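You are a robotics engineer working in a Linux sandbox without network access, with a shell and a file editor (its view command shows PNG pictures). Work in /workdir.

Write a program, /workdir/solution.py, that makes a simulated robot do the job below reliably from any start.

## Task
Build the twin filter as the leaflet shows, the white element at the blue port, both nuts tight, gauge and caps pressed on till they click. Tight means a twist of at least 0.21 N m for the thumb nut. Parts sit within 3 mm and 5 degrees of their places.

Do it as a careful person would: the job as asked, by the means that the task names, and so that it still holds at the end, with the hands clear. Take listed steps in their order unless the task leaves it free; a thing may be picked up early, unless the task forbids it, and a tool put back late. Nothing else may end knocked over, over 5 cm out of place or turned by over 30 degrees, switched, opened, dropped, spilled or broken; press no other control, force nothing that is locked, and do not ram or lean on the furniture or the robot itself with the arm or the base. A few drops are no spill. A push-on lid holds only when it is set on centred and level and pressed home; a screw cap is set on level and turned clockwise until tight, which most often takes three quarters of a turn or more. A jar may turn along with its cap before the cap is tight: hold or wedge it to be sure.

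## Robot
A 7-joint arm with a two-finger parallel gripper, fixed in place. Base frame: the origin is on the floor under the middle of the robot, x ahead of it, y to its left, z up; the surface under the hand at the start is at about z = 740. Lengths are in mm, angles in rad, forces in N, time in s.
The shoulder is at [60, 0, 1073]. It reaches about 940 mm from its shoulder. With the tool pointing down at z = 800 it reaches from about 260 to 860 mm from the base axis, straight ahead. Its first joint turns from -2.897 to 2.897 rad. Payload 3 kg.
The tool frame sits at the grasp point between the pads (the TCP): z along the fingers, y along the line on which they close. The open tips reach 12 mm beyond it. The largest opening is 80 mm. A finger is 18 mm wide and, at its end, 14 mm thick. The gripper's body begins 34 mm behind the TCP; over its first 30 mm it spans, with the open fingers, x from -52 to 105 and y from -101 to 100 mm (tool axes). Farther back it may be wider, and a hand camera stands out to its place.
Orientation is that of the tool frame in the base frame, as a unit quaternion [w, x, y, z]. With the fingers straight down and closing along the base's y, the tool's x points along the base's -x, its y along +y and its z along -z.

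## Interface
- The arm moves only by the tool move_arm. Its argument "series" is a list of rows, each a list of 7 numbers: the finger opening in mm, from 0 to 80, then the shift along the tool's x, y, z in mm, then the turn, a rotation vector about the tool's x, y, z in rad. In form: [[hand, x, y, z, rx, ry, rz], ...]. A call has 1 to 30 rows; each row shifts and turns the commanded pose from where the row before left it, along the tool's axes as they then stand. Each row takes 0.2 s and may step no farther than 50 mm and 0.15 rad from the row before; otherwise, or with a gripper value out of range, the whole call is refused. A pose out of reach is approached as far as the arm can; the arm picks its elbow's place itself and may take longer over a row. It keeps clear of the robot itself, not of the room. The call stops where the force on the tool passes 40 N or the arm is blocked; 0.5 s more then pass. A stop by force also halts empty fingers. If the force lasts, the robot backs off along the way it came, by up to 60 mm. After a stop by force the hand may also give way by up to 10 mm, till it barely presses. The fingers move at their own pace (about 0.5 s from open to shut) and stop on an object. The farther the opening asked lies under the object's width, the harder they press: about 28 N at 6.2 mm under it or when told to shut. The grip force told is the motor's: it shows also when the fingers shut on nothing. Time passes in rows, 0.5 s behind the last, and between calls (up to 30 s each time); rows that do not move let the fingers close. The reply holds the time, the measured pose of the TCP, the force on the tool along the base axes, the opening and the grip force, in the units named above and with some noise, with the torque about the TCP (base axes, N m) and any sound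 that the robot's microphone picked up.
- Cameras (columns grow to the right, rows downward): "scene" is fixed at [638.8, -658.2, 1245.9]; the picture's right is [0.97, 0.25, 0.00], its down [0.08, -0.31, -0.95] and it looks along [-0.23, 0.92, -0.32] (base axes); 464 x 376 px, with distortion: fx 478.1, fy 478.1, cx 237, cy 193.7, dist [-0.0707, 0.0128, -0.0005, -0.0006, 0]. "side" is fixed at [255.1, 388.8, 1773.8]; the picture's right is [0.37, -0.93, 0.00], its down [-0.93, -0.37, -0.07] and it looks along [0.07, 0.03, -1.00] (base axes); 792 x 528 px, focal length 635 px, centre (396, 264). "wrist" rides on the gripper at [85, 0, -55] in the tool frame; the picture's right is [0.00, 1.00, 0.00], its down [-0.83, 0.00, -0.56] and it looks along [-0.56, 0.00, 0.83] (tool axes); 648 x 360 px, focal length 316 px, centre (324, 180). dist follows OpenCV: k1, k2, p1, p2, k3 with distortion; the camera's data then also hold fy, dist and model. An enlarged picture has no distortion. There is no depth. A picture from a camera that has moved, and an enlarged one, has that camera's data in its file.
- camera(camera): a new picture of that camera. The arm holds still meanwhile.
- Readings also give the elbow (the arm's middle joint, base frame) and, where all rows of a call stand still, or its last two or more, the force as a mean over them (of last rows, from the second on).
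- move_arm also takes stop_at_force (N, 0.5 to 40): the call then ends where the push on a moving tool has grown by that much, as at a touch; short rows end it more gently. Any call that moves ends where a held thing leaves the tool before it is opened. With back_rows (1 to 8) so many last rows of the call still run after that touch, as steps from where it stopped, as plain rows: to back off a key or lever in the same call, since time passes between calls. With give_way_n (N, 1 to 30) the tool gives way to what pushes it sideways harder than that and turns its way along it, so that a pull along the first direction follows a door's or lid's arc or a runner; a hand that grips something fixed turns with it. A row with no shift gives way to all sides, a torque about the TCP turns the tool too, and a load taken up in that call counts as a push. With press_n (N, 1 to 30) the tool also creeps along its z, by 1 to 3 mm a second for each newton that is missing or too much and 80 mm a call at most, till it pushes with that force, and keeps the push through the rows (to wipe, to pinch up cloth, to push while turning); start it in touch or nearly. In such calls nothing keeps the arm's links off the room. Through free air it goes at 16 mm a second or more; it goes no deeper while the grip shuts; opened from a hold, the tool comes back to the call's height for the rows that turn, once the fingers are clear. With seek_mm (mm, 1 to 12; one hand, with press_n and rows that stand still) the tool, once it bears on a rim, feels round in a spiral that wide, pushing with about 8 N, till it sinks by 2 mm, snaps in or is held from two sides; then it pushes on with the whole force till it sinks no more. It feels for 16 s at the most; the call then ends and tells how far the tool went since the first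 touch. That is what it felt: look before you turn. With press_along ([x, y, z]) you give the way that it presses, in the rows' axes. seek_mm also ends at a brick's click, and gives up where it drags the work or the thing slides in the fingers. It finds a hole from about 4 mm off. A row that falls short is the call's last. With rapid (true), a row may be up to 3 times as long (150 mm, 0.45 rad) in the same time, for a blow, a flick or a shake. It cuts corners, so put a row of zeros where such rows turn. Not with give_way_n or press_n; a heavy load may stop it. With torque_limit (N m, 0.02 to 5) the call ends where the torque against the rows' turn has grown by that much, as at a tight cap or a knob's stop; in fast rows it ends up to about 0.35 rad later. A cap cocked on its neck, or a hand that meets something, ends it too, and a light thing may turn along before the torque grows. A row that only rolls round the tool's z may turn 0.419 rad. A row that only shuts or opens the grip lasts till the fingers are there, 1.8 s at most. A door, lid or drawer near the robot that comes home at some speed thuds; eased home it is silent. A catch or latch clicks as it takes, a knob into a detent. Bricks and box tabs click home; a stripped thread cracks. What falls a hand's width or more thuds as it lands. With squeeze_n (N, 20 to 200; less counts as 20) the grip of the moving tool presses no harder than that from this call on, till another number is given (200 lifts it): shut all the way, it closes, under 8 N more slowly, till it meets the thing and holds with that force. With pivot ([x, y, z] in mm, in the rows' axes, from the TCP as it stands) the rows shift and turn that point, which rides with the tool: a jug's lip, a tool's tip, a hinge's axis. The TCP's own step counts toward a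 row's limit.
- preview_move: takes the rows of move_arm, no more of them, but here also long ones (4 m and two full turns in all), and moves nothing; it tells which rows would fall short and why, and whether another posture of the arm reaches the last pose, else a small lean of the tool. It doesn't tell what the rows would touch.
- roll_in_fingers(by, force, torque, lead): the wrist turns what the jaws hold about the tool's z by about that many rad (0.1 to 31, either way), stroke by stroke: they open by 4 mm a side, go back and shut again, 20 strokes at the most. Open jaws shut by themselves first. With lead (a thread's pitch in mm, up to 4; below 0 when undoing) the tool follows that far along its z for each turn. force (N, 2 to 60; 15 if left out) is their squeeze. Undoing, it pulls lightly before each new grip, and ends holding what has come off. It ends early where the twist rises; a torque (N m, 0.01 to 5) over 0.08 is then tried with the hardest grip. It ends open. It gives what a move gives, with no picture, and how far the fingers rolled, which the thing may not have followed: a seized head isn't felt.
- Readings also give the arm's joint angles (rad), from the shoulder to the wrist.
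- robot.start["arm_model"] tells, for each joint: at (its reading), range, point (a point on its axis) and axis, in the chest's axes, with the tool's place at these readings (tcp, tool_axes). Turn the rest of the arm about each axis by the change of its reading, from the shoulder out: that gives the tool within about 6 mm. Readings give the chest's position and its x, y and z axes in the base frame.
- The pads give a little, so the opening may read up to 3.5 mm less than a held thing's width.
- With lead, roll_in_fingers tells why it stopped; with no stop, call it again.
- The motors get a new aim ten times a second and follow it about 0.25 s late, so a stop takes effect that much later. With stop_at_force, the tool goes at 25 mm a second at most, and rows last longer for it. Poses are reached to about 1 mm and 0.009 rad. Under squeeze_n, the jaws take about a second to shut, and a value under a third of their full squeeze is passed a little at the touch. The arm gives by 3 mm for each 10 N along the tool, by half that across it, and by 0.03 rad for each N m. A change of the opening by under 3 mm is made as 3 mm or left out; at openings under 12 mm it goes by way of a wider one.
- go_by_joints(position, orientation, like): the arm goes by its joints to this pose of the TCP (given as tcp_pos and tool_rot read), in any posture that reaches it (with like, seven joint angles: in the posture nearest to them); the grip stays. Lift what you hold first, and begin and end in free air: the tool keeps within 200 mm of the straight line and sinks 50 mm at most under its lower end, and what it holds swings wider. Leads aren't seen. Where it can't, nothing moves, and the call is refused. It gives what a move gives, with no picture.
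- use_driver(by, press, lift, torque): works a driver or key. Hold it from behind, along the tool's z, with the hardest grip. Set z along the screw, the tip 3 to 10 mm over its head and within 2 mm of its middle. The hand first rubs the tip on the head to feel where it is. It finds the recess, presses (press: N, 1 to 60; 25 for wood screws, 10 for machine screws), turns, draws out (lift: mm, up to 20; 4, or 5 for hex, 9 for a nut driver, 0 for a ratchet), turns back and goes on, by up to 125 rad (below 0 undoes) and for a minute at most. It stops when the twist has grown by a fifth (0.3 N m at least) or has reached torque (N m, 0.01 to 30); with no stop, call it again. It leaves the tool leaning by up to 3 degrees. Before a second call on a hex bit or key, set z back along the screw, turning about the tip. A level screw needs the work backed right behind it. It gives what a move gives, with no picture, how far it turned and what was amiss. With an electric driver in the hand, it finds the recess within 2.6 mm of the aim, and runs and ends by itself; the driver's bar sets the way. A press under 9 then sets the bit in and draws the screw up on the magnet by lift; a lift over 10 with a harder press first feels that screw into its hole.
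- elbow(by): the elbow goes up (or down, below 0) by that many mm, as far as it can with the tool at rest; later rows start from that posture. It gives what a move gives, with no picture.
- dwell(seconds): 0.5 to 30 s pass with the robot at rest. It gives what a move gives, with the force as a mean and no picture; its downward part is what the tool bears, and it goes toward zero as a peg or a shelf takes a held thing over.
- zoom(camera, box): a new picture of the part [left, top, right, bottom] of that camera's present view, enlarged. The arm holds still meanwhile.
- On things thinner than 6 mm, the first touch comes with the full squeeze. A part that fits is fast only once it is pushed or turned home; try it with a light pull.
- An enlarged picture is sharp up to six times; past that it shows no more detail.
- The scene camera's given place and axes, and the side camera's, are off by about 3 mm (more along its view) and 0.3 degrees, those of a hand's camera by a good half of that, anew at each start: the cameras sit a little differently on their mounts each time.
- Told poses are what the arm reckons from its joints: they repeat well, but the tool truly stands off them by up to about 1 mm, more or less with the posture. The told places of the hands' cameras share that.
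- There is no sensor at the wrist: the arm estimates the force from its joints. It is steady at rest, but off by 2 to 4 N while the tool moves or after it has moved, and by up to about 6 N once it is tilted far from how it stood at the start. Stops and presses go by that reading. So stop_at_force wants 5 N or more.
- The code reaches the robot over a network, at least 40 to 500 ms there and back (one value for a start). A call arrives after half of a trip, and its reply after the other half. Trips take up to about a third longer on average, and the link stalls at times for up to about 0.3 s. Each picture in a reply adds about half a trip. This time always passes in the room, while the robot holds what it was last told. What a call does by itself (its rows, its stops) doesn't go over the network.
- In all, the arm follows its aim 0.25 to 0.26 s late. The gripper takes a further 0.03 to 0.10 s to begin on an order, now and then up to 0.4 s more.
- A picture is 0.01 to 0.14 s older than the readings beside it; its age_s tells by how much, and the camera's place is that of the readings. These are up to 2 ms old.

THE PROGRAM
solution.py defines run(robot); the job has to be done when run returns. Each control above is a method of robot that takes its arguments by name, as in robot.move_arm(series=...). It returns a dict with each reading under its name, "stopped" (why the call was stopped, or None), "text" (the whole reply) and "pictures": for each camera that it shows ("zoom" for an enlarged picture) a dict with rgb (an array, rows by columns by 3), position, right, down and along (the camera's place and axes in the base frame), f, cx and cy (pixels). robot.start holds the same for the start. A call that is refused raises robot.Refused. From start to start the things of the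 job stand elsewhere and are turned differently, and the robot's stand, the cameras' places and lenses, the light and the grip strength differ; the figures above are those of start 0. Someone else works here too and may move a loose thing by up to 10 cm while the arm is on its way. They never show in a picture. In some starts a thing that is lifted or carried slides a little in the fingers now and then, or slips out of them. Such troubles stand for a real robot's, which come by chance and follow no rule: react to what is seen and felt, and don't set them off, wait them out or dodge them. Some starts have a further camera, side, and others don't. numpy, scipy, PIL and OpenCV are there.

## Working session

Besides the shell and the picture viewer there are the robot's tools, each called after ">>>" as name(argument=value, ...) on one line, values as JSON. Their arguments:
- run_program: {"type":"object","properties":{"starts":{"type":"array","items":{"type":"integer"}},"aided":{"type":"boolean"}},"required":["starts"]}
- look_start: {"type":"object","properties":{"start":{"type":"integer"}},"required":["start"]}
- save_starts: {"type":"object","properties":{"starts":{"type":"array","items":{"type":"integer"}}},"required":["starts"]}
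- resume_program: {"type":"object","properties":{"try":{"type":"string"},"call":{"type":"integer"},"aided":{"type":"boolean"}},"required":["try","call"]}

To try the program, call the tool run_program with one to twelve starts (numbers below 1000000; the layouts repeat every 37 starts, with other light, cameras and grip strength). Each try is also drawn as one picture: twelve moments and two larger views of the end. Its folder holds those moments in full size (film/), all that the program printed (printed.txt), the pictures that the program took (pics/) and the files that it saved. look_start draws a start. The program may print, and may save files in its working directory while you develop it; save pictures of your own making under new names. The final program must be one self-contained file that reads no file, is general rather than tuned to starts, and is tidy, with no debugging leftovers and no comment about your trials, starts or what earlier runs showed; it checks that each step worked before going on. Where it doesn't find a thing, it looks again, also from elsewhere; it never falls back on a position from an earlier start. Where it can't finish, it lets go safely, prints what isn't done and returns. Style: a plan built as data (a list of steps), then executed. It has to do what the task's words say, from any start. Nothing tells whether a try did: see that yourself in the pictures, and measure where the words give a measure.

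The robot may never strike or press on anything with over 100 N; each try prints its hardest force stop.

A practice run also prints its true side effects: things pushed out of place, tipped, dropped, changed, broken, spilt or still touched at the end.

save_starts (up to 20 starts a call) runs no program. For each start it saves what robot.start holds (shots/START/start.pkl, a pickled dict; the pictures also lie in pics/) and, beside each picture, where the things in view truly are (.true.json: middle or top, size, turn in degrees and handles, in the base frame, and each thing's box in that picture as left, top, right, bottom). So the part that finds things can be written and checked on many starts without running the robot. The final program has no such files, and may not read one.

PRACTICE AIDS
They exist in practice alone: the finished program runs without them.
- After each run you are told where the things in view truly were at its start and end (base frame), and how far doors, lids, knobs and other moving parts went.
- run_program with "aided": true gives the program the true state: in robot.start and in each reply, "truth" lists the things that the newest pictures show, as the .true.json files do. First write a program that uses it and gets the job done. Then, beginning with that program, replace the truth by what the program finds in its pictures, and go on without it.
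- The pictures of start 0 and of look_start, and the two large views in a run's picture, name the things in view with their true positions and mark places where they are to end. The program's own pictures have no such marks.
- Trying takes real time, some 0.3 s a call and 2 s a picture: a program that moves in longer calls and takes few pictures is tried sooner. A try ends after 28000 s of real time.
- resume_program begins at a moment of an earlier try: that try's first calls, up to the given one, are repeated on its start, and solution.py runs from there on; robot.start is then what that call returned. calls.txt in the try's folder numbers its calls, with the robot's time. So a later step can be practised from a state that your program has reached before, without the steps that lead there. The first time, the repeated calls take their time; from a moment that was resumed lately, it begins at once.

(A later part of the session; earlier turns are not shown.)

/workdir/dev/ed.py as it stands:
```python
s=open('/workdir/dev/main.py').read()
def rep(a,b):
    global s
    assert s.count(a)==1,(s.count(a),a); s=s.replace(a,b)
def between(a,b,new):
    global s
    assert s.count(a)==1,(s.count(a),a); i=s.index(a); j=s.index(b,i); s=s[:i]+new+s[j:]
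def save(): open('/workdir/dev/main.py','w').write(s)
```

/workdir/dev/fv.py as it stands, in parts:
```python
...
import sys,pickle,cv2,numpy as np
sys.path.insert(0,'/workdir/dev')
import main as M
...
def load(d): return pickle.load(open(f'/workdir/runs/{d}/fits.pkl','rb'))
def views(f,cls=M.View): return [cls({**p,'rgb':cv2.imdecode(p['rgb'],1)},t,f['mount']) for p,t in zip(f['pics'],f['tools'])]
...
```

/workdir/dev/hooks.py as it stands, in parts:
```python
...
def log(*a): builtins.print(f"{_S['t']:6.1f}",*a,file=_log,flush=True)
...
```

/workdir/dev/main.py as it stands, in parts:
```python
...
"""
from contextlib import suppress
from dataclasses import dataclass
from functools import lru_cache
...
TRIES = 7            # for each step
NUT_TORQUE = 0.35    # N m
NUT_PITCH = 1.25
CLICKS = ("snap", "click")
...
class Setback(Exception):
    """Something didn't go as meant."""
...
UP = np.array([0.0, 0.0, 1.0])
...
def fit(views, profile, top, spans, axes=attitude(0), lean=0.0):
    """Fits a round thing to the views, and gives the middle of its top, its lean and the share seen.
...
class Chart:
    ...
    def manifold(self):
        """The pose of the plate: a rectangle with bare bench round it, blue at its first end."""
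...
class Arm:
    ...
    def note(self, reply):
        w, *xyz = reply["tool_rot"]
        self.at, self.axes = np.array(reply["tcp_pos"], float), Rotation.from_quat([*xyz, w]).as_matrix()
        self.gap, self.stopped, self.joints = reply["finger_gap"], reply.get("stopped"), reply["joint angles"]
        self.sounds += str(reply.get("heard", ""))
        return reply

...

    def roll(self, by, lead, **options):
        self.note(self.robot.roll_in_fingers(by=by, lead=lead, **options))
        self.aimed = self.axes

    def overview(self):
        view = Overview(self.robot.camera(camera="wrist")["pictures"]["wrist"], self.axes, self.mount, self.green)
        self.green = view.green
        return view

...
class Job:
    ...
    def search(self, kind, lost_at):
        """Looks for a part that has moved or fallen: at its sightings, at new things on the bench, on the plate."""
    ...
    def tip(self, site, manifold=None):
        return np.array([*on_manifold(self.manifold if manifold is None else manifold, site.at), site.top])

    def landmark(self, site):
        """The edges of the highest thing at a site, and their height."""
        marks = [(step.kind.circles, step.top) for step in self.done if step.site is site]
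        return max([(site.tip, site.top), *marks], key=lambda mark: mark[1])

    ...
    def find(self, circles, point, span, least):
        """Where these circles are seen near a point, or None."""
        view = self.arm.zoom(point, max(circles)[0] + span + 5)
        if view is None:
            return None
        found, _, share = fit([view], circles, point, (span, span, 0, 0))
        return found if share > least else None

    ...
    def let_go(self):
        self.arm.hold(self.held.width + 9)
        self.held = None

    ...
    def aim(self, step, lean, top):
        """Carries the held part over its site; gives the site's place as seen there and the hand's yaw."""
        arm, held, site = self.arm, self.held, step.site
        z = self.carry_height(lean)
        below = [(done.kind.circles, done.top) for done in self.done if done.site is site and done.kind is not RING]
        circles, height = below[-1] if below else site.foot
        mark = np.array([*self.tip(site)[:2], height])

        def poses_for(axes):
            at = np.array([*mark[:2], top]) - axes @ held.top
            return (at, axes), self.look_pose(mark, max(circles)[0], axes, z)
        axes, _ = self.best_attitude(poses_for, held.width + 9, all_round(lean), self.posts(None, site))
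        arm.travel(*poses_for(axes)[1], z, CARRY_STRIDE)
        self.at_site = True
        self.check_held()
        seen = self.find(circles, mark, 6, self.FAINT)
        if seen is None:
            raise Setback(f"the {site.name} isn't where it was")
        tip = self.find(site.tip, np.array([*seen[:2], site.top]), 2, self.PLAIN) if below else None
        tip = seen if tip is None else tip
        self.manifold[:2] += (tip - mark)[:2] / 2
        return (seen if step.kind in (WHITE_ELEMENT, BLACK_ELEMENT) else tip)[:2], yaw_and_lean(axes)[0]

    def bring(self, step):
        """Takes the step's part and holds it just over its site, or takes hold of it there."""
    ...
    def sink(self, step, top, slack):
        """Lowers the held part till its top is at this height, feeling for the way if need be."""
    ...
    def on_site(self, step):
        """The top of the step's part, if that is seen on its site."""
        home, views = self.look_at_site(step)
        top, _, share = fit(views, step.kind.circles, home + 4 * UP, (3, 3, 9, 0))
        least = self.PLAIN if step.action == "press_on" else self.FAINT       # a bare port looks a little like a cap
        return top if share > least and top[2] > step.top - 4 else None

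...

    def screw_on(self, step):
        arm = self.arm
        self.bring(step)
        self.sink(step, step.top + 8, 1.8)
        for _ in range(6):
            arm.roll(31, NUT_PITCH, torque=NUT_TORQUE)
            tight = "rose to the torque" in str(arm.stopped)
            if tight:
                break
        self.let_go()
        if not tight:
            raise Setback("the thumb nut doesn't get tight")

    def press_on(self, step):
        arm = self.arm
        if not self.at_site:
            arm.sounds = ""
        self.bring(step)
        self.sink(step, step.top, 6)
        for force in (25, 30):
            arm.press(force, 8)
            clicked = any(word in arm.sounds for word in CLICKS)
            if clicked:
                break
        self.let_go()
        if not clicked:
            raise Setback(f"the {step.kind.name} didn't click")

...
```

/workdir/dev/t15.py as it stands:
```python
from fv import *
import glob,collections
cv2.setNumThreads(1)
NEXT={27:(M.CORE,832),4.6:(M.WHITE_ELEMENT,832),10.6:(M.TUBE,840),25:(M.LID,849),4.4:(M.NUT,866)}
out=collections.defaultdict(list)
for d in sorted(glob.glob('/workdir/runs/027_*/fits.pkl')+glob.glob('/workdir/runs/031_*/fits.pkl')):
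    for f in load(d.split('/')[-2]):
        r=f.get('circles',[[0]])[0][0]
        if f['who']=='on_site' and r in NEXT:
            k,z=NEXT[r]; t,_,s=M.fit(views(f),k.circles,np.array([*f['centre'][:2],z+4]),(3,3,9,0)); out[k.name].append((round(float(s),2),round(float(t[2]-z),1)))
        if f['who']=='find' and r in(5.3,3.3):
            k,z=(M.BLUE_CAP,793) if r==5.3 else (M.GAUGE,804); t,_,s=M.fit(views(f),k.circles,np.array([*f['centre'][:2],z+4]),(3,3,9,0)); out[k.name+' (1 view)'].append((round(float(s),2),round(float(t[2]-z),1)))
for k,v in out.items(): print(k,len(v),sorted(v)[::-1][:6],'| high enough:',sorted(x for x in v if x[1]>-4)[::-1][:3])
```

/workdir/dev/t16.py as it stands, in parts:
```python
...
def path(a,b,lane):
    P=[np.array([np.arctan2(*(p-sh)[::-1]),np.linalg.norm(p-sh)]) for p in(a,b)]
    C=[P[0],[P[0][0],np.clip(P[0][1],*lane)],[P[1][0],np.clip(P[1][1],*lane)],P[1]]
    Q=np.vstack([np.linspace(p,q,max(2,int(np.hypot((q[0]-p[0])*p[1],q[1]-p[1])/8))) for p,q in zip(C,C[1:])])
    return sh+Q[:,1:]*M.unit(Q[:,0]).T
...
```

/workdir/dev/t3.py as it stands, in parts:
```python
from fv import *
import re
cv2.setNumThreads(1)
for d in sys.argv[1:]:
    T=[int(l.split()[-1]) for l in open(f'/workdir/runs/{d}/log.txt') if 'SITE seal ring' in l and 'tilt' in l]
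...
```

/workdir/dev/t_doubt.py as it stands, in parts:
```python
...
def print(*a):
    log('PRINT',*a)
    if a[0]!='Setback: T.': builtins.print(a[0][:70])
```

```bash
cd /workdir/runs; python - <<'EOF'
import glob,re,collections,numpy as np
C=collections.Counter(); Z=[]
for f in sorted(glob.glob('0[0-3][0-9]_*/log.txt')):
    seq=[]
    for l in open(f):
        m=re.search(r"roll \{(.*?)\} \[(.*?)\] F .*? gap (\S+) (.*?) ?\{.*?'fingers rolled': ([\d.-]+)",l)
        if m:
            t=re.search(r"'torque': ([\d.]+)",m[1]); msg=m[4]; C[(t and t[1],re.sub(r'[\d.]+ N m','X',msg)[:70])]+=1
            if 'too hard' in msg or 'slip' in msg: print(f[:12],t and t[1],msg[:90],m[2].split()[2],m[5])
            if 'rose' in msg: Z.append(float(m[2].split()[2]))
for k,v in C.items(): print(v,k)
print(np.percentile(Z,[0,5,50,95,100]))
EOF
grep -h -i "turned\|went\|twist" 034_start66/printed.txt | head -3; ls 034_start66; python - <<'EOF'
import pickle,glob
print(glob.glob('/workdir/shots/*')[:3])
import json
f=sorted(glob.glob('/workdir/shots/*/pics/*.true.json')+glob.glob('/workdir/shots/*/*.true.json'))[0]
d=json.load(open(f)); d=d if isinstance(d,list) else list(d.values())[0]
print([t for t in d if 'nut' in t['name']][:1])
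EOF
```

```text
020_start13/ 0.35 it turns too hard, or the strokes slip, at about 0 864. 5.585
021_start18/ 0.35 it turns too hard, or the strokes slip, at about 0.27 N m 864.7 5.585
021_start8/l 0.35 it turns too hard, or the strokes slip, at about 0.28 N m 865. 2.443
022_start6/l 0.35 it turns too hard, or the strokes slip, at about 0.30 N m 862.4 2.443
029_start90/ 0.35 it turns too hard, or the strokes slip, at about 0.33 N m 865.9 4.992
029_start90/ 0.35 it turns too hard, or the strokes slip, at about 0.25 N m 864.7 5.585
034_start66/ 0.35 it turns too hard, or the strokes slip, at about 0.32 N m 863.1 2.461
165 ('0.35', '')
16 ('0.35', 'the twist at the wrist rose to the torque asked fo')
1 ('0.35', 'it turns too hard, or the strokes slip, at about 0')
72 ('0.35', 'the twist at the wrist rose to the torque asked for')
6 ('0.35', 'it turns too hard, or the strokes slip, at about X')
1 ('0.35', 'the force on the tool passed its limit at 40 N (the readings are from ')
[861.1   861.735 864.    868.12  872.7  ]
calls.txt
film
film.png
fits.pkl
log.txt
pics
printed.txt
solution.py
['/workdir/shots/3', '/workdir/shots/8', '/workdir/shots/5']Traceback (most recent call last):
  File "<stdin>", line 6, in <module>
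TypeError: 'float' object is not iterable
```

```bash
cd /workdir/runs; for d in 021_start18 021_start8 022_start6 029_start90; do echo $d; grep -A2 "too hard" $d/log.txt | cut -c1-260 | sed "s/{'by': 31, 'lead': 1.25, 'torque': 0.35}//"; done; grep -B3 -A4 "roll.*passed its limit" 0*/log.txt | cut -c1-330| sed "s/{'by': 31, 'lead': 1.25, 'torque': 0.35}//"
```

```text
021_start18
2021.1    #877 roll  [400.8 367.9 864.7] F [0.1, -0.9, 3.6] gap 42.9 it turns too hard, or the strokes slip, at about 0.27 N m {'fingers rolled': 5.585, 'strokes': 4}
2071.7    #878 roll  [399.3 366.  868.4] F [-0.1, 0.5, 2.7] gap 43.7 the twist at the wrist rose to the torque asked for {'fingers rolled': 8.884, 'strokes': 5}
2073.0    #879 move  [399.3 366.  868.4] F [0.0, 0.5, 2.7] gap 38.5  
021_start8
1365.0    #688 roll  [ 431.4 -220.   865. ] F [-0.8, -0.9, -0.6] gap 42.6 it turns too hard, or the strokes slip, at about 0.28 N m {'fingers rolled': 2.443, 'strokes': 3}
1386.0    #689 roll  [ 431.1 -220.2  865. ] F [-0.7, -0.8, 0.2] gap 42.6 the twist at the wrist rose to the torque asked for {'fingers rolled': 0.297, 'strokes': 2}
1387.0    #690 move  [ 431.1 -220.2  865. ] F [-0.7, -0.8, 0.2] gap 38.6  
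022_start6
 577.9    #240 roll  [446.4 485.4 862.4] F [-0.6, 0.7, -0.3] gap 42.5 it turns too hard, or the strokes slip, at about 0.30 N m {'fingers rolled': 2.443, 'strokes': 3}
 599.6    #241 roll  [445.7 485.6 862. ] F [0.0, -2.6, -1.4] gap 42.8 the twist at the wrist rose to the torque asked for {'fingers rolled': 0.489, 'strokes': 2}
 600.9    #242 move  [445.8 485.6 862. ] F [0.0, -2.6, -1.4] gap 38.9  
029_start90
1878.0    #854 roll  [403.6 406.9 865.9] F [1.3, 0.9, -0.7] gap 43.0 it turns too hard, or the strokes slip, at about 0.33 N m {'fingers rolled': 4.992, 'strokes': 4}
1915.4    #855 roll  [403.9 406.1 867.3] F [-0.7, 0.5, 0.6] gap 43.3 the twist at the wrist rose to the torque asked for {'fingers rolled': 4.992, 'strokes': 4}
1916.5    #856 move  [403.9 406.1 867.3] F [-0.7, 0.5, 0.6] gap 39.3  
--
2153.1    #911 roll  [301.9 448.5 864.7] F [1.0, -0.2, 0.6] gap 43.1 it turns too hard, or the strokes slip, at about 0.25 N m {'fingers rolled': 5.585, 'strokes': 4}
2206.7    #912 roll  [301.6 448.2 866.3] F [0.9, 0.5, -0.4] gap 44.2 the twist at the wrist rose to the torque asked for {'fingers rolled': 4.73, 'strokes': 6}
2207.8    #913 move  [301.6 448.2 866.3] F [0.8, 0.5, -0.4] gap 39.2  
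027_start54/log.txt- 508.1    fit find (3, 0) d [-0.6  0.2  0. ] tilt 0.000 share 0.37
027_start54/log.txt- 511.1    #284 move {'stop_at_force': 9} [255.3 455.4 870.8] F [0.1, -0.2, 0.8] gap 29.3 stopped in row 3: the force on the tool changed by 
027_start54/log.txt- 571.8    #285 roll  [255.2 455.8 868.2] F [-1.3, 0.2, 0.0] gap 45.4  {'fingers rolled': 16.755, 'strokes': 6}
027_start54/log.txt: 626.0    #286 roll  [255.1 455.8 865.3] F [-1.2, -3.1, 1.7] gap 29.3 the force on the tool passed its limit at 40 N (the readings are from after the stop); the commanded pose is now the measured one {'fingers rolled': 12.566, 'strokes': 5}
027_start54/log.txt- 674.0    #287 roll  [255.5 455.  863.7] F [-0.7, 0.2, -0.7] gap 44.9 the twist at the wrist rose to the torque asked for {'fingers rolled': 10.158, 'strokes': 6}
027_start54/log.txt- 675.2    #288 move  [255.5 455.  863.7] F [-0.8, 0.1, -0.6] gap 38.9  
027_start54/log.txt- 678.3    fit on_site (4.2, 0) d [ 0.4 -0.8 -4.4] tilt 0.000 share 0.53
027_start54/log.txt- 678.3   SITE thumb nut -0.4 truth d [ 0.32 -0.1 ] z [849.0, 866.0] tilt 0
```

```bash
cd /workdir/dev; cat > /tmp/e.py <<'EOF'
import sys; sys.path.insert(0,'/workdir/dev')
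from ed import *
rep('''from contextlib import suppress
''','''import re
from contextlib import suppress
''')
rep('''NUT_TORQUE = 0.35    # N m
''','''NUT_TWIST = (0.25, 0.3, 0.35)      # N m: the least that passes, what is enough, and what is asked for
''')
between('''    def roll(self, by, lead, **options):''','''    def overview(self):''','''    def screw(self, lead, torque):
        """Screws in what the fingers hold; gives the twist at which that stopped, or 0 if it ran free."""
        self.note(self.robot.roll_in_fingers(by=31, lead=lead, torque=torque))
        self.aimed = self.axes
        if "rose to the torque" in str(self.stopped):
            return torque
        slip = re.search(r"slip, at about ([\\d.]+) N m", str(self.stopped))
        return float(slip[1]) if slip else 0.0

''')
between('''    def screw_on(self, step):''','''    def press_on(self, step):''','''    def screw_on(self, step):
        least, enough, asked = NUT_TWIST
        self.bring(step)
        self.sink(step, step.top + 8, 1.8)
        twist = 0.0
        for _ in range(6):
            twist = max(twist, self.arm.screw(NUT_PITCH, asked))
            if twist >= enough:
                break
        self.let_go()
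        if twist < least:
            raise Setback("the thumb nut doesn't get tight")

''')
rep('''        seen = self.find(circles, mark, 6, self.FAINT)''','''        seen = self.find(circles, mark, 8, self.FAINT)''')
rep('''        self.manifold[:2] += (tip - mark)[:2] / 2
''','''        self.follow(site, tip[:2])
''')
rep('''    def landmark(self, site):''','''    def follow(self, site, place):
        """Turns and shifts the manifold's pose till a site lies at this place; work on it can move it a little."""
        lever, miss = self.tip(site)[:2] - self.manifold[:2], place - self.tip(site)[:2]
        self.manifold[2] += np.linalg.det([lever, miss]) / (lever @ lever + 60 ** 2)
        self.manifold[:2] += place - self.tip(site)[:2]

    def landmark(self, site):''')
rep('''home + 4 * UP, (3, 3, 9, 0))''','''home + 4 * UP, (4.5, 4.5, 9, 0))''')
save()
EOF
python /tmp/e.py; awk 'length>120' main.py; grep -n "NUT_TORQUE\|\.roll(" main.py; sed -i 's/(3,3,9,0)/(4.5,4.5,9,0)/g' t15.py; python t15.py; cat > t17.py <<'EOF'
from fv import *
import glob,time
cv2.setNumThreads(1); n=0; t0=time.time()
for d in sorted(glob.glob('/workdir/runs/03[134]_*/fits.pkl')):
    for f in load(d.split('/')[-2]):
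        if f['who']=='on_site':
            o=M.fit(views(f),f['circles'],f['centre'],(4.5,4.5,9,0)); n+=1
            if np.linalg.norm(o[0]-f['out'][0])>1.2: print(d[-20:-9],f['circles'][0],(f['out'][0]-f['centre']).round(1),round(float(f['out'][2]),2),(o[0]-f['centre']).round(1),round(float(o[2]),2))
print(n,(time.time()-t0)/n)
EOF
python t17.py
```

```text
support core 30 [(0.07, 12.8), (0.07, 11.4), (0.07, 10.8), (0.07, -5.8), (0.06, 13.6), (0.06, 12.8)] | high enough: [(0.07, 12.8), (0.07, 11.4), (0.07, 10.8)]
white element 30 [(0.15, -5.4), (0.15, -5.4), (0.14, -0.6), (0.14, -4.6), (0.14, -4.6), (0.14, -5.4)] | high enough: [(0.14, -0.6), (0.12, 7.2), (0.12, 2.2)]
tube 30 [(0.11, -3.8), (0.09, 2.6), (0.09, -1.8), (0.09, -3.4), (0.09, -4.2), (0.09, -4.4)] | high enough: [(0.11, -3.8), (0.09, 2.6), (0.09, -1.8)]
lid 30 [(0.24, -5.8), (0.23, -5.8), (0.23, -5.8), (0.23, -5.8), (0.22, -5.8), (0.22, -5.8)] | high enough: [(0.19, -3.0)]
thumb nut 30 [(0.14, 0.4), (0.14, -0.2), (0.13, -1.0), (0.12, 2.6), (0.12, 1.8), (0.12, 0.6)] | high enough: [(0.14, 0.4), (0.14, -0.2), (0.13, -1.0)]
gauge (1 view) 15 [(0.11, -3.8), (0.11, -4.2), (0.1, 4.2), (0.1, -3.4), (0.1, -4.8), (0.09, 2.0)] | high enough: [(0.11, -3.8), (0.1, 4.2), (0.1, -3.4)]
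blue cap (1 view) 30 [(0.57, 2.2), (0.56, 1.8), (0.55, 3.8), (0.55, 2.8), (0.55, 2.8), (0.55, 2.6)] | high enough: [(0.57, 2.2), (0.56, 1.8), (0.55, 3.8)]
217 0.41945223105118573
```

```bash
cd /workdir; ls dev; wc -l dev/main.py; diff dev/main.py dev/main_v030.py
```

```text
base.py
crops.py
e1.py
e10.py
e11.py
e2.py
e3.py
e4.py
e5.py
e6.py
e7.py
e8.py
e9.py
ed.py
ev.py
fit2.py
fitgeo.py
fv.py
handgrid.py
hooks.py
job.py
m0.py
main.py
main_v028.py
main_v030.py
main_v1.py
off.py
pf.py
prof.py
q1.py
q2.py
q3.py
shares.py
sheet.py
stats.py
sv.py
t1.py
t10.py
t11.py
t12.py
t13.py
t14.py
t15.py
t16.py
t17.py
t2.py
t2b.py
t3.py
t4.py
t5.py
t6.py
t7.py
t8.py
t9.py
t_bare.py
t_cock.py
t_data.py
t_doubt.py
t_drop.py
t_ring.py
t_topple.py
truth.py
v1.py
v2.py
1362 dev/main.py
5d4
< import re
138c137
< NUT_TWIST = (0.25, 0.3, 0.35)      # N m: the least that passes, what is enough, and what is asked for
---
> NUT_TORQUE = 0.35    # N m
315c314
<     for step in (1.6, 0.5, 0.2) if profile == RING.profile else (0.4, 0.2):
---
>     for step in (1.6, 0.5, 0.2) if profile == RING.profile else (0.8, 0.2):
317c316
<         shares = np.array([agreement(views, profile, axes @ turn([0, one, 0]), tops, step) for one in leans])
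---
>         shares = np.array([agreement(views, profile, axes @ turn([0, one, 0]), tops, 0.65 * step) for one in leans])
501d499
<         self.lane = (380, 620)       # the radii between which the hand travels
584c582
<             corners[1:3, 1], corners[1:3, 4] = np.clip(corners[1:3, 1], *self.lane), 0
---
>             corners[1:3, 1], corners[1:3, 4] = np.clip(corners[1:3, 1], 380, 620), 0
613,615c611,612
<     def screw(self, lead, torque):
<         """Screws in what the fingers hold; gives the twist at which that stopped, or 0 if it ran free."""
<         self.note(self.robot.roll_in_fingers(by=31, lead=lead, torque=torque))
---
>     def roll(self, by, lead, **options):
>         self.note(self.robot.roll_in_fingers(by=by, lead=lead, **options))
617,620d613
<         if "rose to the torque" in str(self.stopped):
<             return torque
<         slip = re.search(r"slip, at about ([\d.]+) N m", str(self.stopped))
<         return float(slip[1]) if slip else 0.0
752,753c745,746
<         views = self.look_over_bench()
<         manifold = Chart(views).manifold()
---
>         chart = Chart(self.look_over_bench())
>         manifold = chart.manifold()
755a749
>         chart.scenery(manifold, self.arm.shoulder[:2])
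758,761d751
<             for view in views:
<                 view.correct(self.arm.mount)
<         chart = Chart(views)
<         chart.scenery(self.manifold, self.arm.shoulder[:2])
782c772
<         found = [(score + 0.03 * (floor == RACK_TOP), Part(kind, top)) for kind in KINDS if kind in kinds
---
>         found = [(score, Part(kind, top)) for kind in KINDS if kind in kinds
862,867d851
<     def follow(self, site, place):
<         """Turns and shifts the manifold's pose till a site lies at this place; work on it can move it a little."""
<         lever, miss = self.tip(site)[:2] - self.manifold[:2], place - self.tip(site)[:2]
<         self.manifold[2] += np.linalg.det([lever, miss]) / (lever @ lever + 60 ** 2)
<         self.manifold[:2] += place - self.tip(site)[:2]
< 
899,900d882
<         distance = np.linalg.norm(manifold[:2] - arm.shoulder[:2])
<         arm.lane = (max(380, distance - 40), np.clip(distance + 140, 620, 750))       # well in from the bench's edge
1025c1007
<         if part.tilt or self.at_site:
---
>         if part.tilt:
1092c1074
<                           for bearing in np.arange(-2.0, 2.0, 0.04) for radius in range(440, 760, 20)])
---
>                           for bearing in np.arange(-2.0, 2.0, 0.04) for radius in range(440, 700, 20)])
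1164c1146
<         seen = self.find(circles, mark, 8, self.FAINT)
---
>         seen = self.find(circles, mark, 6, self.FAINT)
1169c1151
<         self.follow(site, tip[:2])
---
>         self.manifold[:2] += (tip - mark)[:2] / 2
1176,1177c1158
<         self.at_site = top is not None
<         if self.at_site:
---
>         if top is not None:
1207c1188
<         """Where the top of the step's part belongs, and two views of it; after a setback, from a new side."""
---
>         """Where the top of the step's part belongs, and two views of that place."""
1210,1211c1191
<         swing = np.copysign(0.8, np.mean(arm.TWISTS) - arm.polar(arm.at, arm.axes)[3]) if self.setbacks else 0
<         axes = attitude(yaw_and_lean(arm.axes)[0] + swing)
---
>         axes = attitude(yaw_and_lean(arm.axes)[0])
1222,1224c1202,1203
<         top, _, share = fit(views, step.kind.circles, home + 4 * UP, (4.5, 4.5, 9, 0))
<         least = self.PLAIN if step.action == "press_on" else self.FAINT       # a bare port looks a little like a cap
<         return top if share > least and top[2] > step.top - 4 else None
---
>         top, _, share = fit(views, step.kind.circles, home + 4 * UP, (3, 3, 9, 0))
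>         return top if share > self.FAINT and top[2] > step.top - 4 else None
1288c1267
<         least, enough, asked = NUT_TWIST
---
>         arm = self.arm
1291d1269
<         twist = 0.0
1293,1294c1271,1273
<             twist = max(twist, self.arm.screw(NUT_PITCH, asked))
<             if twist >= enough:
---
>             arm.roll(31, NUT_PITCH, torque=NUT_TORQUE)
>             tight = "rose to the torque" in str(arm.stopped)
>             if tight:
1297c1276
<         if twist < least:
---
>         if not tight:
```

```bash
cd /workdir; sed -n 1,460p dev/main.py
```

```text
"""Builds the twin filter, by the hand camera and the arm's sense of force.

Lengths are in mm, angles in rad and forces in N; places are in the base frame.
"""
import re
from contextlib import suppress
from dataclasses import dataclass
from functools import lru_cache

import cv2
import numpy as np
from scipy.optimize import least_squares
from scipy.spatial.transform import Rotation

# ------------------------------------------------------------------ the kit and the plan

BENCH, RACK_TOP = 740.0, 753.0
INF = np.inf


@dataclass(frozen=True)
class Kind:
    """A kind of part. All are round and wait upright."""
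    name: str
    radius: float
    height: float
    grip: float      # how far under its top face the TCP takes it
    profile: tuple   # its edges in section, from the top round to the bottom: (radius, depth)
    rims: tuple      # the radii of the edges that show from afar
    face: tuple      # the radii between which its colour is read
    colour: tuple    # the bounds of that colour, as Overview.tones gives it
    count: int = 1
    rests: tuple = (np.pi / 2,)      # its tilts when it has fallen on its side or is propped up

    @property
    def circles(self):
        """The edges of its top face."""
        return tuple(edge for edge in self.profile if edge[1] < 2.5)

    @property
    def width(self):
        """What the fingers close on: a ring is taken by its cord."""
        return self.height if self is RING else 2 * self.radius

    @property
    def reversible(self):
        return self.profile == both_ends(self.height, *self.circles)

    def drop(self, tilt):
        """How far its lowest point lies under the middle of its top face."""
        return max(depth * np.cos(tilt) + radius * abs(np.sin(tilt))
                   for radius, depth in (*self.profile, (0, self.height)))


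def both_ends(height, *edges):
    return edges + tuple((radius, height - depth) for radius, depth in edges[::-1])


WHITE = ((0.35, -0.3, -0.25), (INF, -0.06, 0.25))
STEEL = ((-0.5, -0.3, -0.25), (INF, -0.07, 0.25))
BLACK = ((-INF, -0.3, -0.25), (0.15, -0.07, 0.25))
SHADE = ((-INF, -0.17, -0.25), (-0.1, INF, 0.25))
BRASS = ((-0.3, -0.2, 0.0), (INF, INF, INF))
BLUE = ((-INF, -INF, -INF), (INF, INF, -0.35))
RED = ((-INF, -INF, 0.35), (INF, -0.2, INF))

ELEMENT = (21, 55, 1, both_ends(55, (10.6, 1), (11.8, 0), (21, 0.5)), (21, 11), (13, 19))
CAP = (10.5, 22, 0, ((8.5, 0), (10.5, 2), (10.5, 22), (8.2, 22), (7, 21.3)), (10.3,), (0, 8))

RING = Kind("seal ring", 29, 4, -4.5, ((27, 2),), (25, 29), (26, 28), RED, 2, ())
CORE = Kind("support core", 10, 55, 1, both_ends(55, (4.6, 1.4), (5.8, 0), (8.8, 0), (10, 1.4)),
            (10, 5), (6.5, 9), STEEL, 2)
WHITE_ELEMENT = Kind("white element", *ELEMENT, WHITE)
BLACK_ELEMENT = Kind("black element", *ELEMENT, BLACK)
TUBE = Kind("tube", 28, 70, 6, both_ends(70, (25, 1.3), (25.8, 0), (28, 0.7)), (28, 25.5), (0, 22), SHADE, 2)
LID = Kind("lid", 28, 16, -4.5,
           ((4.4, 0.3), (27.1, 0), (28, 1), (28, 8), (24.4, 8), (24.4, 14.7), (23.1, 16), (5.9, 16), (4.3, 14.7)),
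           (28, 4.75), (8, 25), STEEL, 2, (0.25, 0.5, 0.8, np.pi / 2, 2.35, 2.65, 2.9))
NUT = Kind("thumb nut", 15, 17, 2, ((4.2, 0), (14, 0), (15, 1), (15, 11), (9, 11), (9, 17), (4.2, 17)),
           (15, 4), (7, 13), BRASS, 2)
GAUGE = Kind("gauge", 19, 33, 0, ((17, 0), (19, 1.6), (19, 13), (12, 17), (12, 33), (5, 33)),
             (19, 16.5), (0, 13), WHITE, 1, (np.pi / 2, 1.23))
BLUE_CAP = Kind("blue cap", *CAP, BLUE)
RED_CAP = Kind("red cap", *CAP, RED)
KINDS = (RING, CORE, WHITE_ELEMENT, BLACK_ELEMENT, TUBE, LID, NUT, GAUGE, BLUE_CAP, RED_CAP)


@dataclass(frozen=True)
class Site:
    """A stud or a nipple on the manifold."""
    name: str
    at: tuple        # along and across the manifold, from its middle
    top: float       # the height of its tip
    radius: float
    tip: tuple       # the edges of its tip, as Kind.circles
    foot: tuple      # the edges to aim by, and their height


PLATE, PLATE_TOP = (145, 50), 766
BOSS_RADIUS, BOSS_TOP = 24.3, 777
STUD = (863, 4, ((3, 0), (4, 1)), (((22.5, 0), (24.3, 1.8)), BOSS_TOP))
PORT = (785, 7, ((5.3, 0), (6.8, 1.5)), (((5.3, 0), (6.8, 1.5), (12, 15)), 785))
BLUE_PORT = Site("blue port", (-118, 12), *PORT)
BLUE_STUD = Site("stud at the blue port", (-55, 12), *STUD)
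GAUGE_PORT = Site("gauge port", (0, -30), 785, 5, ((3.3, 0), (4.8, 1.5)), (((3.3, 0), (4.8, 1.5)), 785))
RED_STUD = Site("stud at the red port", (55, 12), *STUD)
RED_PORT = Site("red port", (118, 12), *PORT)
SITES = (BLUE_PORT, BLUE_STUD, GAUGE_PORT, RED_STUD, RED_PORT)


@dataclass(frozen=True)
class Step:
    action: str      # the method of Job that fits the part
    kind: Kind
    site: Site
    top: float       # the height of the part's top face once it is home


PLAN = [
    Step("lay_on", RING, BLUE_STUD, 770),
    Step("lay_on", RING, RED_STUD, 770),
    Step("slide_on", CORE, BLUE_STUD, 832),
    Step("slide_on", CORE, RED_STUD, 832),
    Step("slide_on", WHITE_ELEMENT, BLUE_STUD, 832),
    Step("slide_on", BLACK_ELEMENT, RED_STUD, 832),
    Step("slide_on", TUBE, BLUE_STUD, 840),
    Step("slide_on", TUBE, RED_STUD, 840),
    Step("slide_on", LID, BLUE_STUD, 849),
    Step("slide_on", LID, RED_STUD, 849),
    Step("screw_on", NUT, BLUE_STUD, 866),
    Step("screw_on", NUT, RED_STUD, 866),
    Step("press_on", GAUGE, GAUGE_PORT, 804),
    Step("press_on", BLUE_CAP, BLUE_PORT, 793),
    Step("press_on", RED_CAP, RED_PORT, 793),
]

TRIES = 7            # for each step
NUT_TWIST = (0.25, 0.3, 0.35)      # N m: the least that passes, what is enough, and what is asked for
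NUT_PITCH = 1.25
CLICKS = ("snap", "click")
RING_LEAN = 0.6      # lets the stud pass the hand while a ring goes down it
CLEAR = 880.0        # over everything on the manifold
LOOK = 895.0         # the TCP's height for a close look
CRUISE = 955.0       # the empty hand's height on the way
CARRY_STRIDE = 30    # per row, with a part in the fingers


class Setback(Exception):
    """Something didn't go as meant."""


# ------------------------------------------------------------------ geometry

UP = np.array([0.0, 0.0, 1.0])


def turn(vector):
    return Rotation.from_rotvec(vector).as_matrix()


def unit(angle):
    return np.array([np.cos(angle), np.sin(angle)])


def attitude(yaw, lean=0.0):
    """Tool axes with the camera side toward yaw, and the fingers leaning that way."""
    x = np.array([*unit(yaw), 0.0])
    return np.stack([x, np.cross(x, UP), -UP], 1) @ turn([0, lean, 0])


def all_round(lean):
    return [attitude(yaw, lean) for yaw in np.arange(0, 2 * np.pi, 0.07)]


def yaw_and_lean(axes):
    yaw = np.arctan2(axes[0, 1], -axes[1, 1])
    return yaw, np.arctan2(axes[:2, 2] @ unit(yaw), -axes[2, 2])


def on_manifold(pose, at):
    """The place of a point of a manifold that stands at pose (x, y, yaw)."""
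    return pose[:2] + at[0] * unit(pose[2]) + at[1] * unit(pose[2] + np.pi / 2)


def off_plate(pose, places):
    """How far places lie outside the manifold's plate."""
    ways = (places[..., :2] - pose[:2]) @ np.array([unit(pose[2]), unit(pose[2] + np.pi / 2)]).T
    return (np.abs(ways) - PLATE).max(-1)


def shell(x0, x1, y0, y1, z0, z1):
    """Points on the sides and the front of a box in the tool frame."""
    sides = [np.linspace(a, b, int((b - a) / 7) + 2) for a, b in ((x0, x1), (y0, y1), (z0, z1))]
    points = np.stack(np.meshgrid(*sides, indexing="ij"), -1)
    outer = np.ones(points.shape[:3], bool)
    outer[1:-1, 1:-1, :-1] = False
    return points[outer]


CAMERA = np.array([85.0, 0.0, -55.0])
BODY = np.vstack([shell(*box) for box in (
    (-18, 18, -102, 102, -45, -35), (-21, 21, -102, 102, -70, -62), (-25, 25, -102, 102, -95, -88),
    (-52, -29, -16, 16, -84, -46), (88, 102, -13, 13, -56, -49), (76, 111, -13, 13, -84, -58),
    (30, 80, -6, 6, -84, -72), (-44, 44, -30, 30, -114, -108))])
NECK = np.array([[*(54 * unit(angle)), z] for angle in np.arange(0, 6.2, 0.39) for z in range(-130, -300, -20)])
KNUCKLE = np.array([turn([0, 0, yaw]) @ turn([0, tilt, 0]) @ [0, 0, -70]
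                    for yaw in np.arange(0, 6.2, 0.52) for tilt in (0.2, 0.6, 1.0, 1.4)])
FINGER = np.vstack([shell(*box) for box in (
    (-9.5, 9.5, 0, 14.5, -7, 12), (-11, 11, 8, 21, -20, -8), (-11, 11, 12, 27, -34, -18))])


def hand_points(opening):
    finger = FINGER + [0, opening / 2, 0]
    return np.vstack([NECK, BODY, finger, finger * [1, -1, 1]])


# ------------------------------------------------------------------ seeing

class View:
    """A picture of the hand camera, and where it was taken from."""

    def __init__(self, picture, tool_axes, mount):
        self.picture, self.tool_axes, self.fields = picture, tool_axes, {}
        self.logs = np.log(picture["rgb"].astype(np.float32) + 10)
        self.correct(mount)

    def correct(self, mount):
        """Allows for the camera's shift and turn on its mount (tool axes)."""
        told, tool = self.picture, self.tool_axes
        axes = np.array([told["right"], told["down"], told["along"]]) @ tool @ turn(-mount[3:]) @ tool.T
        lens = np.array([[told["f"], 0, told["cx"] - 0.5], [0, told["f"], told["cy"] - 0.5], [0, 0, 1]])
        self.eye = told["position"] + tool @ mount[:3]
        self.matrix = lens @ axes

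    def project(self, points):
        rays = (points - self.eye) @ self.matrix.T
        return rays[..., :2] / rays[..., 2:]

    def ground(self, pixels, z):
        """The points at height z that these pixels show."""
        rays = np.insert(pixels, 2, 1, -1) @ np.linalg.inv(self.matrix).T
        return self.eye + rays * (z - self.eye[2]) / rays[..., 2:]

    def field(self, point, blur, cord):
        """How strongly edges, or a ring's red cord, run across each direction, at a scale of blur mm."""
        if (blur, cord) not in self.fields:
            scale = self.picture["f"] / np.linalg.norm(point - self.eye)
            self.fields[blur, cord] = self.cord(2.3 * scale) if cord else self.edges(max(1.0, blur * scale))
        return self.fields[blur, cord]

    def edges(self, sigma):
        xx, yy, xy = gradient_products(cv2.GaussianBlur(self.logs, (0, 0), sigma))
        peak = cv2.dilate(xx + yy, np.ones((2 * int(1.5 * sigma) + 1,) * 2))
        return cv2.merge([xx - yy, 2 * xy]) / (peak + (0.04 / sigma) ** 2)[..., None]

    def cord(self, sigma):
        red = cv2.GaussianBlur(np.clip((self.logs[..., 0] - self.logs[..., 1] - 0.3) * 5, 0, 1), (0, 0), sigma)
        xx, yy, xy = (cv2.Sobel(red, -1, *order) / 4 for order in ((2, 0), (0, 2), (1, 1)))
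        return cv2.merge([yy - xx, -2 * xy]) * sigma ** 2 / 0.45


def gradient_products(image):
    gx, gy = cv2.Scharr(image, -1, 1, 0) / 32, cv2.Scharr(image, -1, 0, 1) / 32
    return (gx * gx).sum(-1), (gy * gy).sum(-1), (gx * gy).sum(-1)


def outline(profile, eye):
    """Points on the edges of a round thing that show from eye, and the edges' directions (its own frame)."""
    out = unit(np.linspace(0, 2 * np.pi, 40, endpoint=False)).T
    section = [(0, profile[0][1]), *profile, (0, profile[-1][1])]
    points, along, faces = [], [], []
    for (r0, d0), (r1, d1) in zip(section, section[1:]):
        behind = (r1 - r0) * (eye[2] - d0)
        faces.append(((d1 - d0) * (out @ eye[:2] - r0) > behind) & (behind <= 0))
        if r0 == r1 and r0 < np.hypot(*eye[:2]):        # a wall shows by its two sides
            for side in (-1, 1):
                angle = np.arctan2(eye[1], eye[0]) + side * np.arccos(r0 / np.hypot(*eye[:2]))
                depths = np.arange(d0 + 0.7, d1, 1.5)
                points += [[*(r0 * unit(angle)), depth] for depth in depths]
                along += [[0, 0, 1]] * len(depths)
    for (radius, depth), before, after in zip(profile, faces, faces[1:]):
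        points += [[radius * x, radius * y, depth] for x, y in out[before | after]]
        along += [[-y, x, 0] for x, y in out[before | after]]
    return np.array(points), np.array(along)


def agreement(views, profile, axes, tops, blur):
    """The share of a round thing's outline that the views show, for each of these places of its top."""
    middle, shares = tops.mean(0), 0
    for view in views:
        points, along = (part @ axes.T for part in outline(profile, (view.eye - middle) @ axes))
        way = view.project(middle + points + 0.1 * along) - view.project(middle + points)
        across = np.float32(-unit(2 * np.arctan2(way[:, 1], way[:, 0])).T)
        rays = np.float32((tops - view.eye) @ view.matrix.T)[:, None] + np.float32(points @ view.matrix.T)
        field = view.field(middle, blur, profile == RING.profile)
        seen = cv2.remap(field, rays[..., :2] / rays[..., 2:], None, cv2.INTER_LINEAR)
        shares = shares + seen.reshape(len(tops), -1) @ across.ravel() / len(points)
    return shares / len(views)


def ticks(span, step):
    return np.arange(-np.ceil(span / step), np.ceil(span / step) + 1) * step


def lattice(spans, step):
    return np.stack(np.meshgrid(*(ticks(span, step) for span in spans)), -1).reshape(-1, len(spans))


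def fit(views, profile, top, spans, axes=attitude(0), lean=0.0):
    """Fits a round thing to the views, and gives the middle of its top, its lean and the share seen.

    It searches by spans along the three axes and, in mm at its far edge, in lean about the second.
    """
    size, spans, best = np.hypot(*np.max(profile, 0)), np.array(spans, float), 0
    for step in (1.6, 0.5, 0.2) if profile == RING.profile else (0.4, 0.2):
        tops, leans = top + lattice(spans[:3], step) @ axes.T, lean + ticks(spans[3], step) / size
        shares = np.array([agreement(views, profile, axes @ turn([0, one, 0]), tops, step) for one in leans])
        i, j = np.unravel_index(shares.argmax(), shares.shape)
        top, lean, best, spans = tops[j], leans[i], max(best, shares.max()), np.minimum(spans, 1.25 * step)
    return top, lean, best


class Overview(View):
    """A whole picture from high up, with its colours taken against the bench's green."""
    FINGERS = np.array([[278, 252], [378, 252], [386, 300], [440, 360], [216, 360], [270, 300]])

    def __init__(self, picture, tool_axes, mount, green=None):
        super().__init__(picture, tool_axes, mount)
        r, g, b = cv2.split(self.logs)
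        tones = cv2.merge([(r + g + b) / 3, g - (r + b) / 2, r - b])      # lightness, greenness and warmth
        soft = cv2.blur(tones, (3, 3))
        hue, spread = ((0.2, 0), (0.11, 0.3)) if green is None else (green, (0.05, 0.1))
        greens = (np.abs(soft[..., 1:] - hue) < spread).all(-1)
        bench = np.median(soft[greens], 0) if greens.sum() > 2000 else np.float32([4.7, *hue])
        self.green = bench[1:] if greens.mean() > 0.25 else green
        self.tones = tones - bench
        light, greenness, warmth = cv2.split(soft - bench)
        self.valid = np.pad(np.ones(np.subtract(light.shape, 4), np.float32), 2)
        cv2.fillPoly(self.valid, [self.FINGERS], 0)
        self.bare = self.valid * ((greenness > -0.085) & (np.abs(warmth) < 0.2) & (light < 0.5))


class Chart:
    """The bench from above, put together from overviews."""
    CELL = 1.5

    def __init__(self, views):
        self.views = views
        eyes = np.array([view.eye[:2] for view in views])
        self.corner = eyes.min(0) - 440
        self.size = tuple(((eyes.max(0) + 440 - self.corner) / self.CELL).astype(int))
        y, x = np.mgrid[-36:37, -36:37].astype(np.float32) * self.CELL
        self.radius, self.angle = np.hypot(x, y), np.arctan2(y, x)
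        self.free = self.covered = self.heights = None

    def place(self, row, column):
        return self.corner + self.CELL * np.stack([column, row], -1)

    def read(self, image, places):
        column, row = np.clip((places[..., :2] - self.corner) / self.CELL, 0, np.subtract(self.size, 1)).T
        return image[row.astype(int), column.astype(int)]

    def flatten(self, view, image, z):
        cells = np.c_[self.CELL * np.eye(3)[:, :2], [*self.corner, z] - view.eye]
        return cv2.warpPerspective(image, view.matrix @ cells, self.size,
                                   flags=cv2.INTER_LINEAR | cv2.WARP_INVERSE_MAP)

    @lru_cache(maxsize=1)
    def layer(self, z):
        """The mean over the views, at height z, of edge directions, bare bench and tones."""
        total, weight = 0, 1e-3
        for view in self.views:
            tones = self.flatten(view, view.tones, z)
            valid = cv2.erode(self.flatten(view, view.valid, z), None)[..., None]
            xx, yy, xy = gradient_products(tones)
            strength = xx + yy + 0.04 ** 2
            total = total + valid * cv2.merge([(xx - yy) / strength, 2 * xy / strength,
                                               self.flatten(view, view.bare, z), *cv2.split(tones)])
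            weight = weight + valid
        total = total / weight
        return total[..., :2], total[..., 2], total[..., 3:]

    def band(self, image, inner, outer):
        kernel = np.float32((self.radius >= inner) & (self.radius <= outer))
        return cv2.filter2D(image, -1, kernel / kernel.sum())

    def peaks(self, score, least, apart):
        """The highest scores that lie so far apart, with their places."""
        found = []
        while score.max() > least and len(found) < 8:
            row, column = np.unravel_index(score.argmax(), score.shape)
            found.append((score.max(), self.place(row, column)))
            cv2.circle(score, (int(column), int(row)), int(apart / self.CELL), 0, -1)
        return found

    def sightings(self, kind, floor, leeway):
        """The likeliest places of upright parts of a kind, as (score, top); leeway eases the tests."""
        z = floor + kind.height
        edges, bare, tones = self.layer(z)
        score = 0
        for radius in kind.rims:
            ring = np.exp(-(self.radius - radius) ** 2 / 2)
            ring /= ring.sum() * len(kind.rims)
            score += cv2.filter2D(edges[..., 0], -1, ring * np.cos(2 * self.angle))
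            score += cv2.filter2D(edges[..., 1], -1, ring * np.sin(2 * self.angle))
        colour = self.band(tones, *kind.face)
        score *= ((colour + leeway / 2 > kind.colour[0]) & (colour - leeway / 2 < kind.colour[1])).all(-1)
        if kind is not RING:
            score *= self.band(bare, kind.radius + 5, kind.radius + 20) > 0.25 - leeway
        return [(value, np.array([*place, z])) for value, place in self.peaks(score, 0.42 - leeway, 18)]

    def rails(self, ring):
        """The direction of the rack under a ring."""
        edges, best = self.layer(RACK_TOP - 5)[0], (0, 0.0)
        strip = np.mgrid[-25:106:3, -46:47].reshape(2, -1).T      # the rack runs on to one side of the ring
        for angle in np.radians(np.arange(0, 360, 6)):
            field = self.read(edges, on_manifold(np.array([*ring[:2], angle]), strip.T[..., None])).mean(0)
            best = max(best, (-field @ unit(2 * angle), np.arctan2(-field[1], -field[0]) / 2))
        return best[1]

    def manifold(self):
        """The pose of the plate: a rectangle with bare bench round it, blue at its first end."""
        _, bare, tones = self.layer(PLATE_TOP)
        coarse = cv2.resize(bare, None, fx=0.5, fy=0.5, interpolation=cv2.INTER_AREA)
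        offsets = np.mgrid[-60:61, -60:61][::-1].transpose(1, 2, 0) * 2 * self.CELL
        best = (0.45, None)
        for yaw in np.radians(np.arange(0, 180, 2)):
            outside = np.maximum(np.abs(offsets @ unit(yaw)) - PLATE[0],
                                 np.abs(offsets @ unit(yaw + np.pi / 2)) - PLATE[1])
            border, inside = (outside > 0) & (outside < 12), (outside < 0) & (outside > -12)
            score = cv2.filter2D(coarse, -1, np.float32(border / border.sum() - inside / inside.sum()))
            if score.max() > best[0]:
                row, column = np.unravel_index(score.argmax(), score.shape)
                best = (score.max(), np.array([*self.place(2 * row + 0.5, 2 * column + 0.5), yaw]))
        if best[1] is None:
            return None
        warmth = self.band(tones[..., 2], 0, 14)

        def contrast(pose):
            ports = np.array([on_manifold(pose, port.at) for port in (BLUE_PORT, RED_PORT)])
            return np.diff(self.read(warmth, ports))[0]
        return max(best[1], best[1] + [0, 0, np.pi], key=contrast)

    def scenery(self, manifold, hub):
        """Maps the bare bench, what covers it off the manifold, and large things such as the leaflet."""
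        def disc(diameter):
            return cv2.getStructuringElement(cv2.MORPH_ELLIPSE, (int(diameter / self.CELL) | 1,) * 2)

        def shifted(image, way):
            return cv2.warpAffine(image, np.c_[np.eye(2), way / self.CELL], self.size)

        def anywhere(masks):
            return np.uint8(np.max([self.flatten(view, mask, BENCH) for view, mask in masks], 0) > 0.5)
        bare = anywhere((view, view.bare) for view in self.views)
        _, labels, stats, _ = cv2.connectedComponentsWithStats(cv2.morphologyEx(bare, cv2.MORPH_OPEN, disc(10)))
        cells = np.argwhere(labels == 1 + stats[1:, cv2.CC_STAT_AREA].argmax())
        ways = self.place(*cells.T) - hub
        back = ways[np.linalg.norm(ways, axis=1).argmin()]
        back /= np.linalg.norm(back)
        bench = cv2.fillConvexPoly(np.zeros_like(bare), cv2.convexHull(np.int32(cells[:, ::-1])), 1)
```

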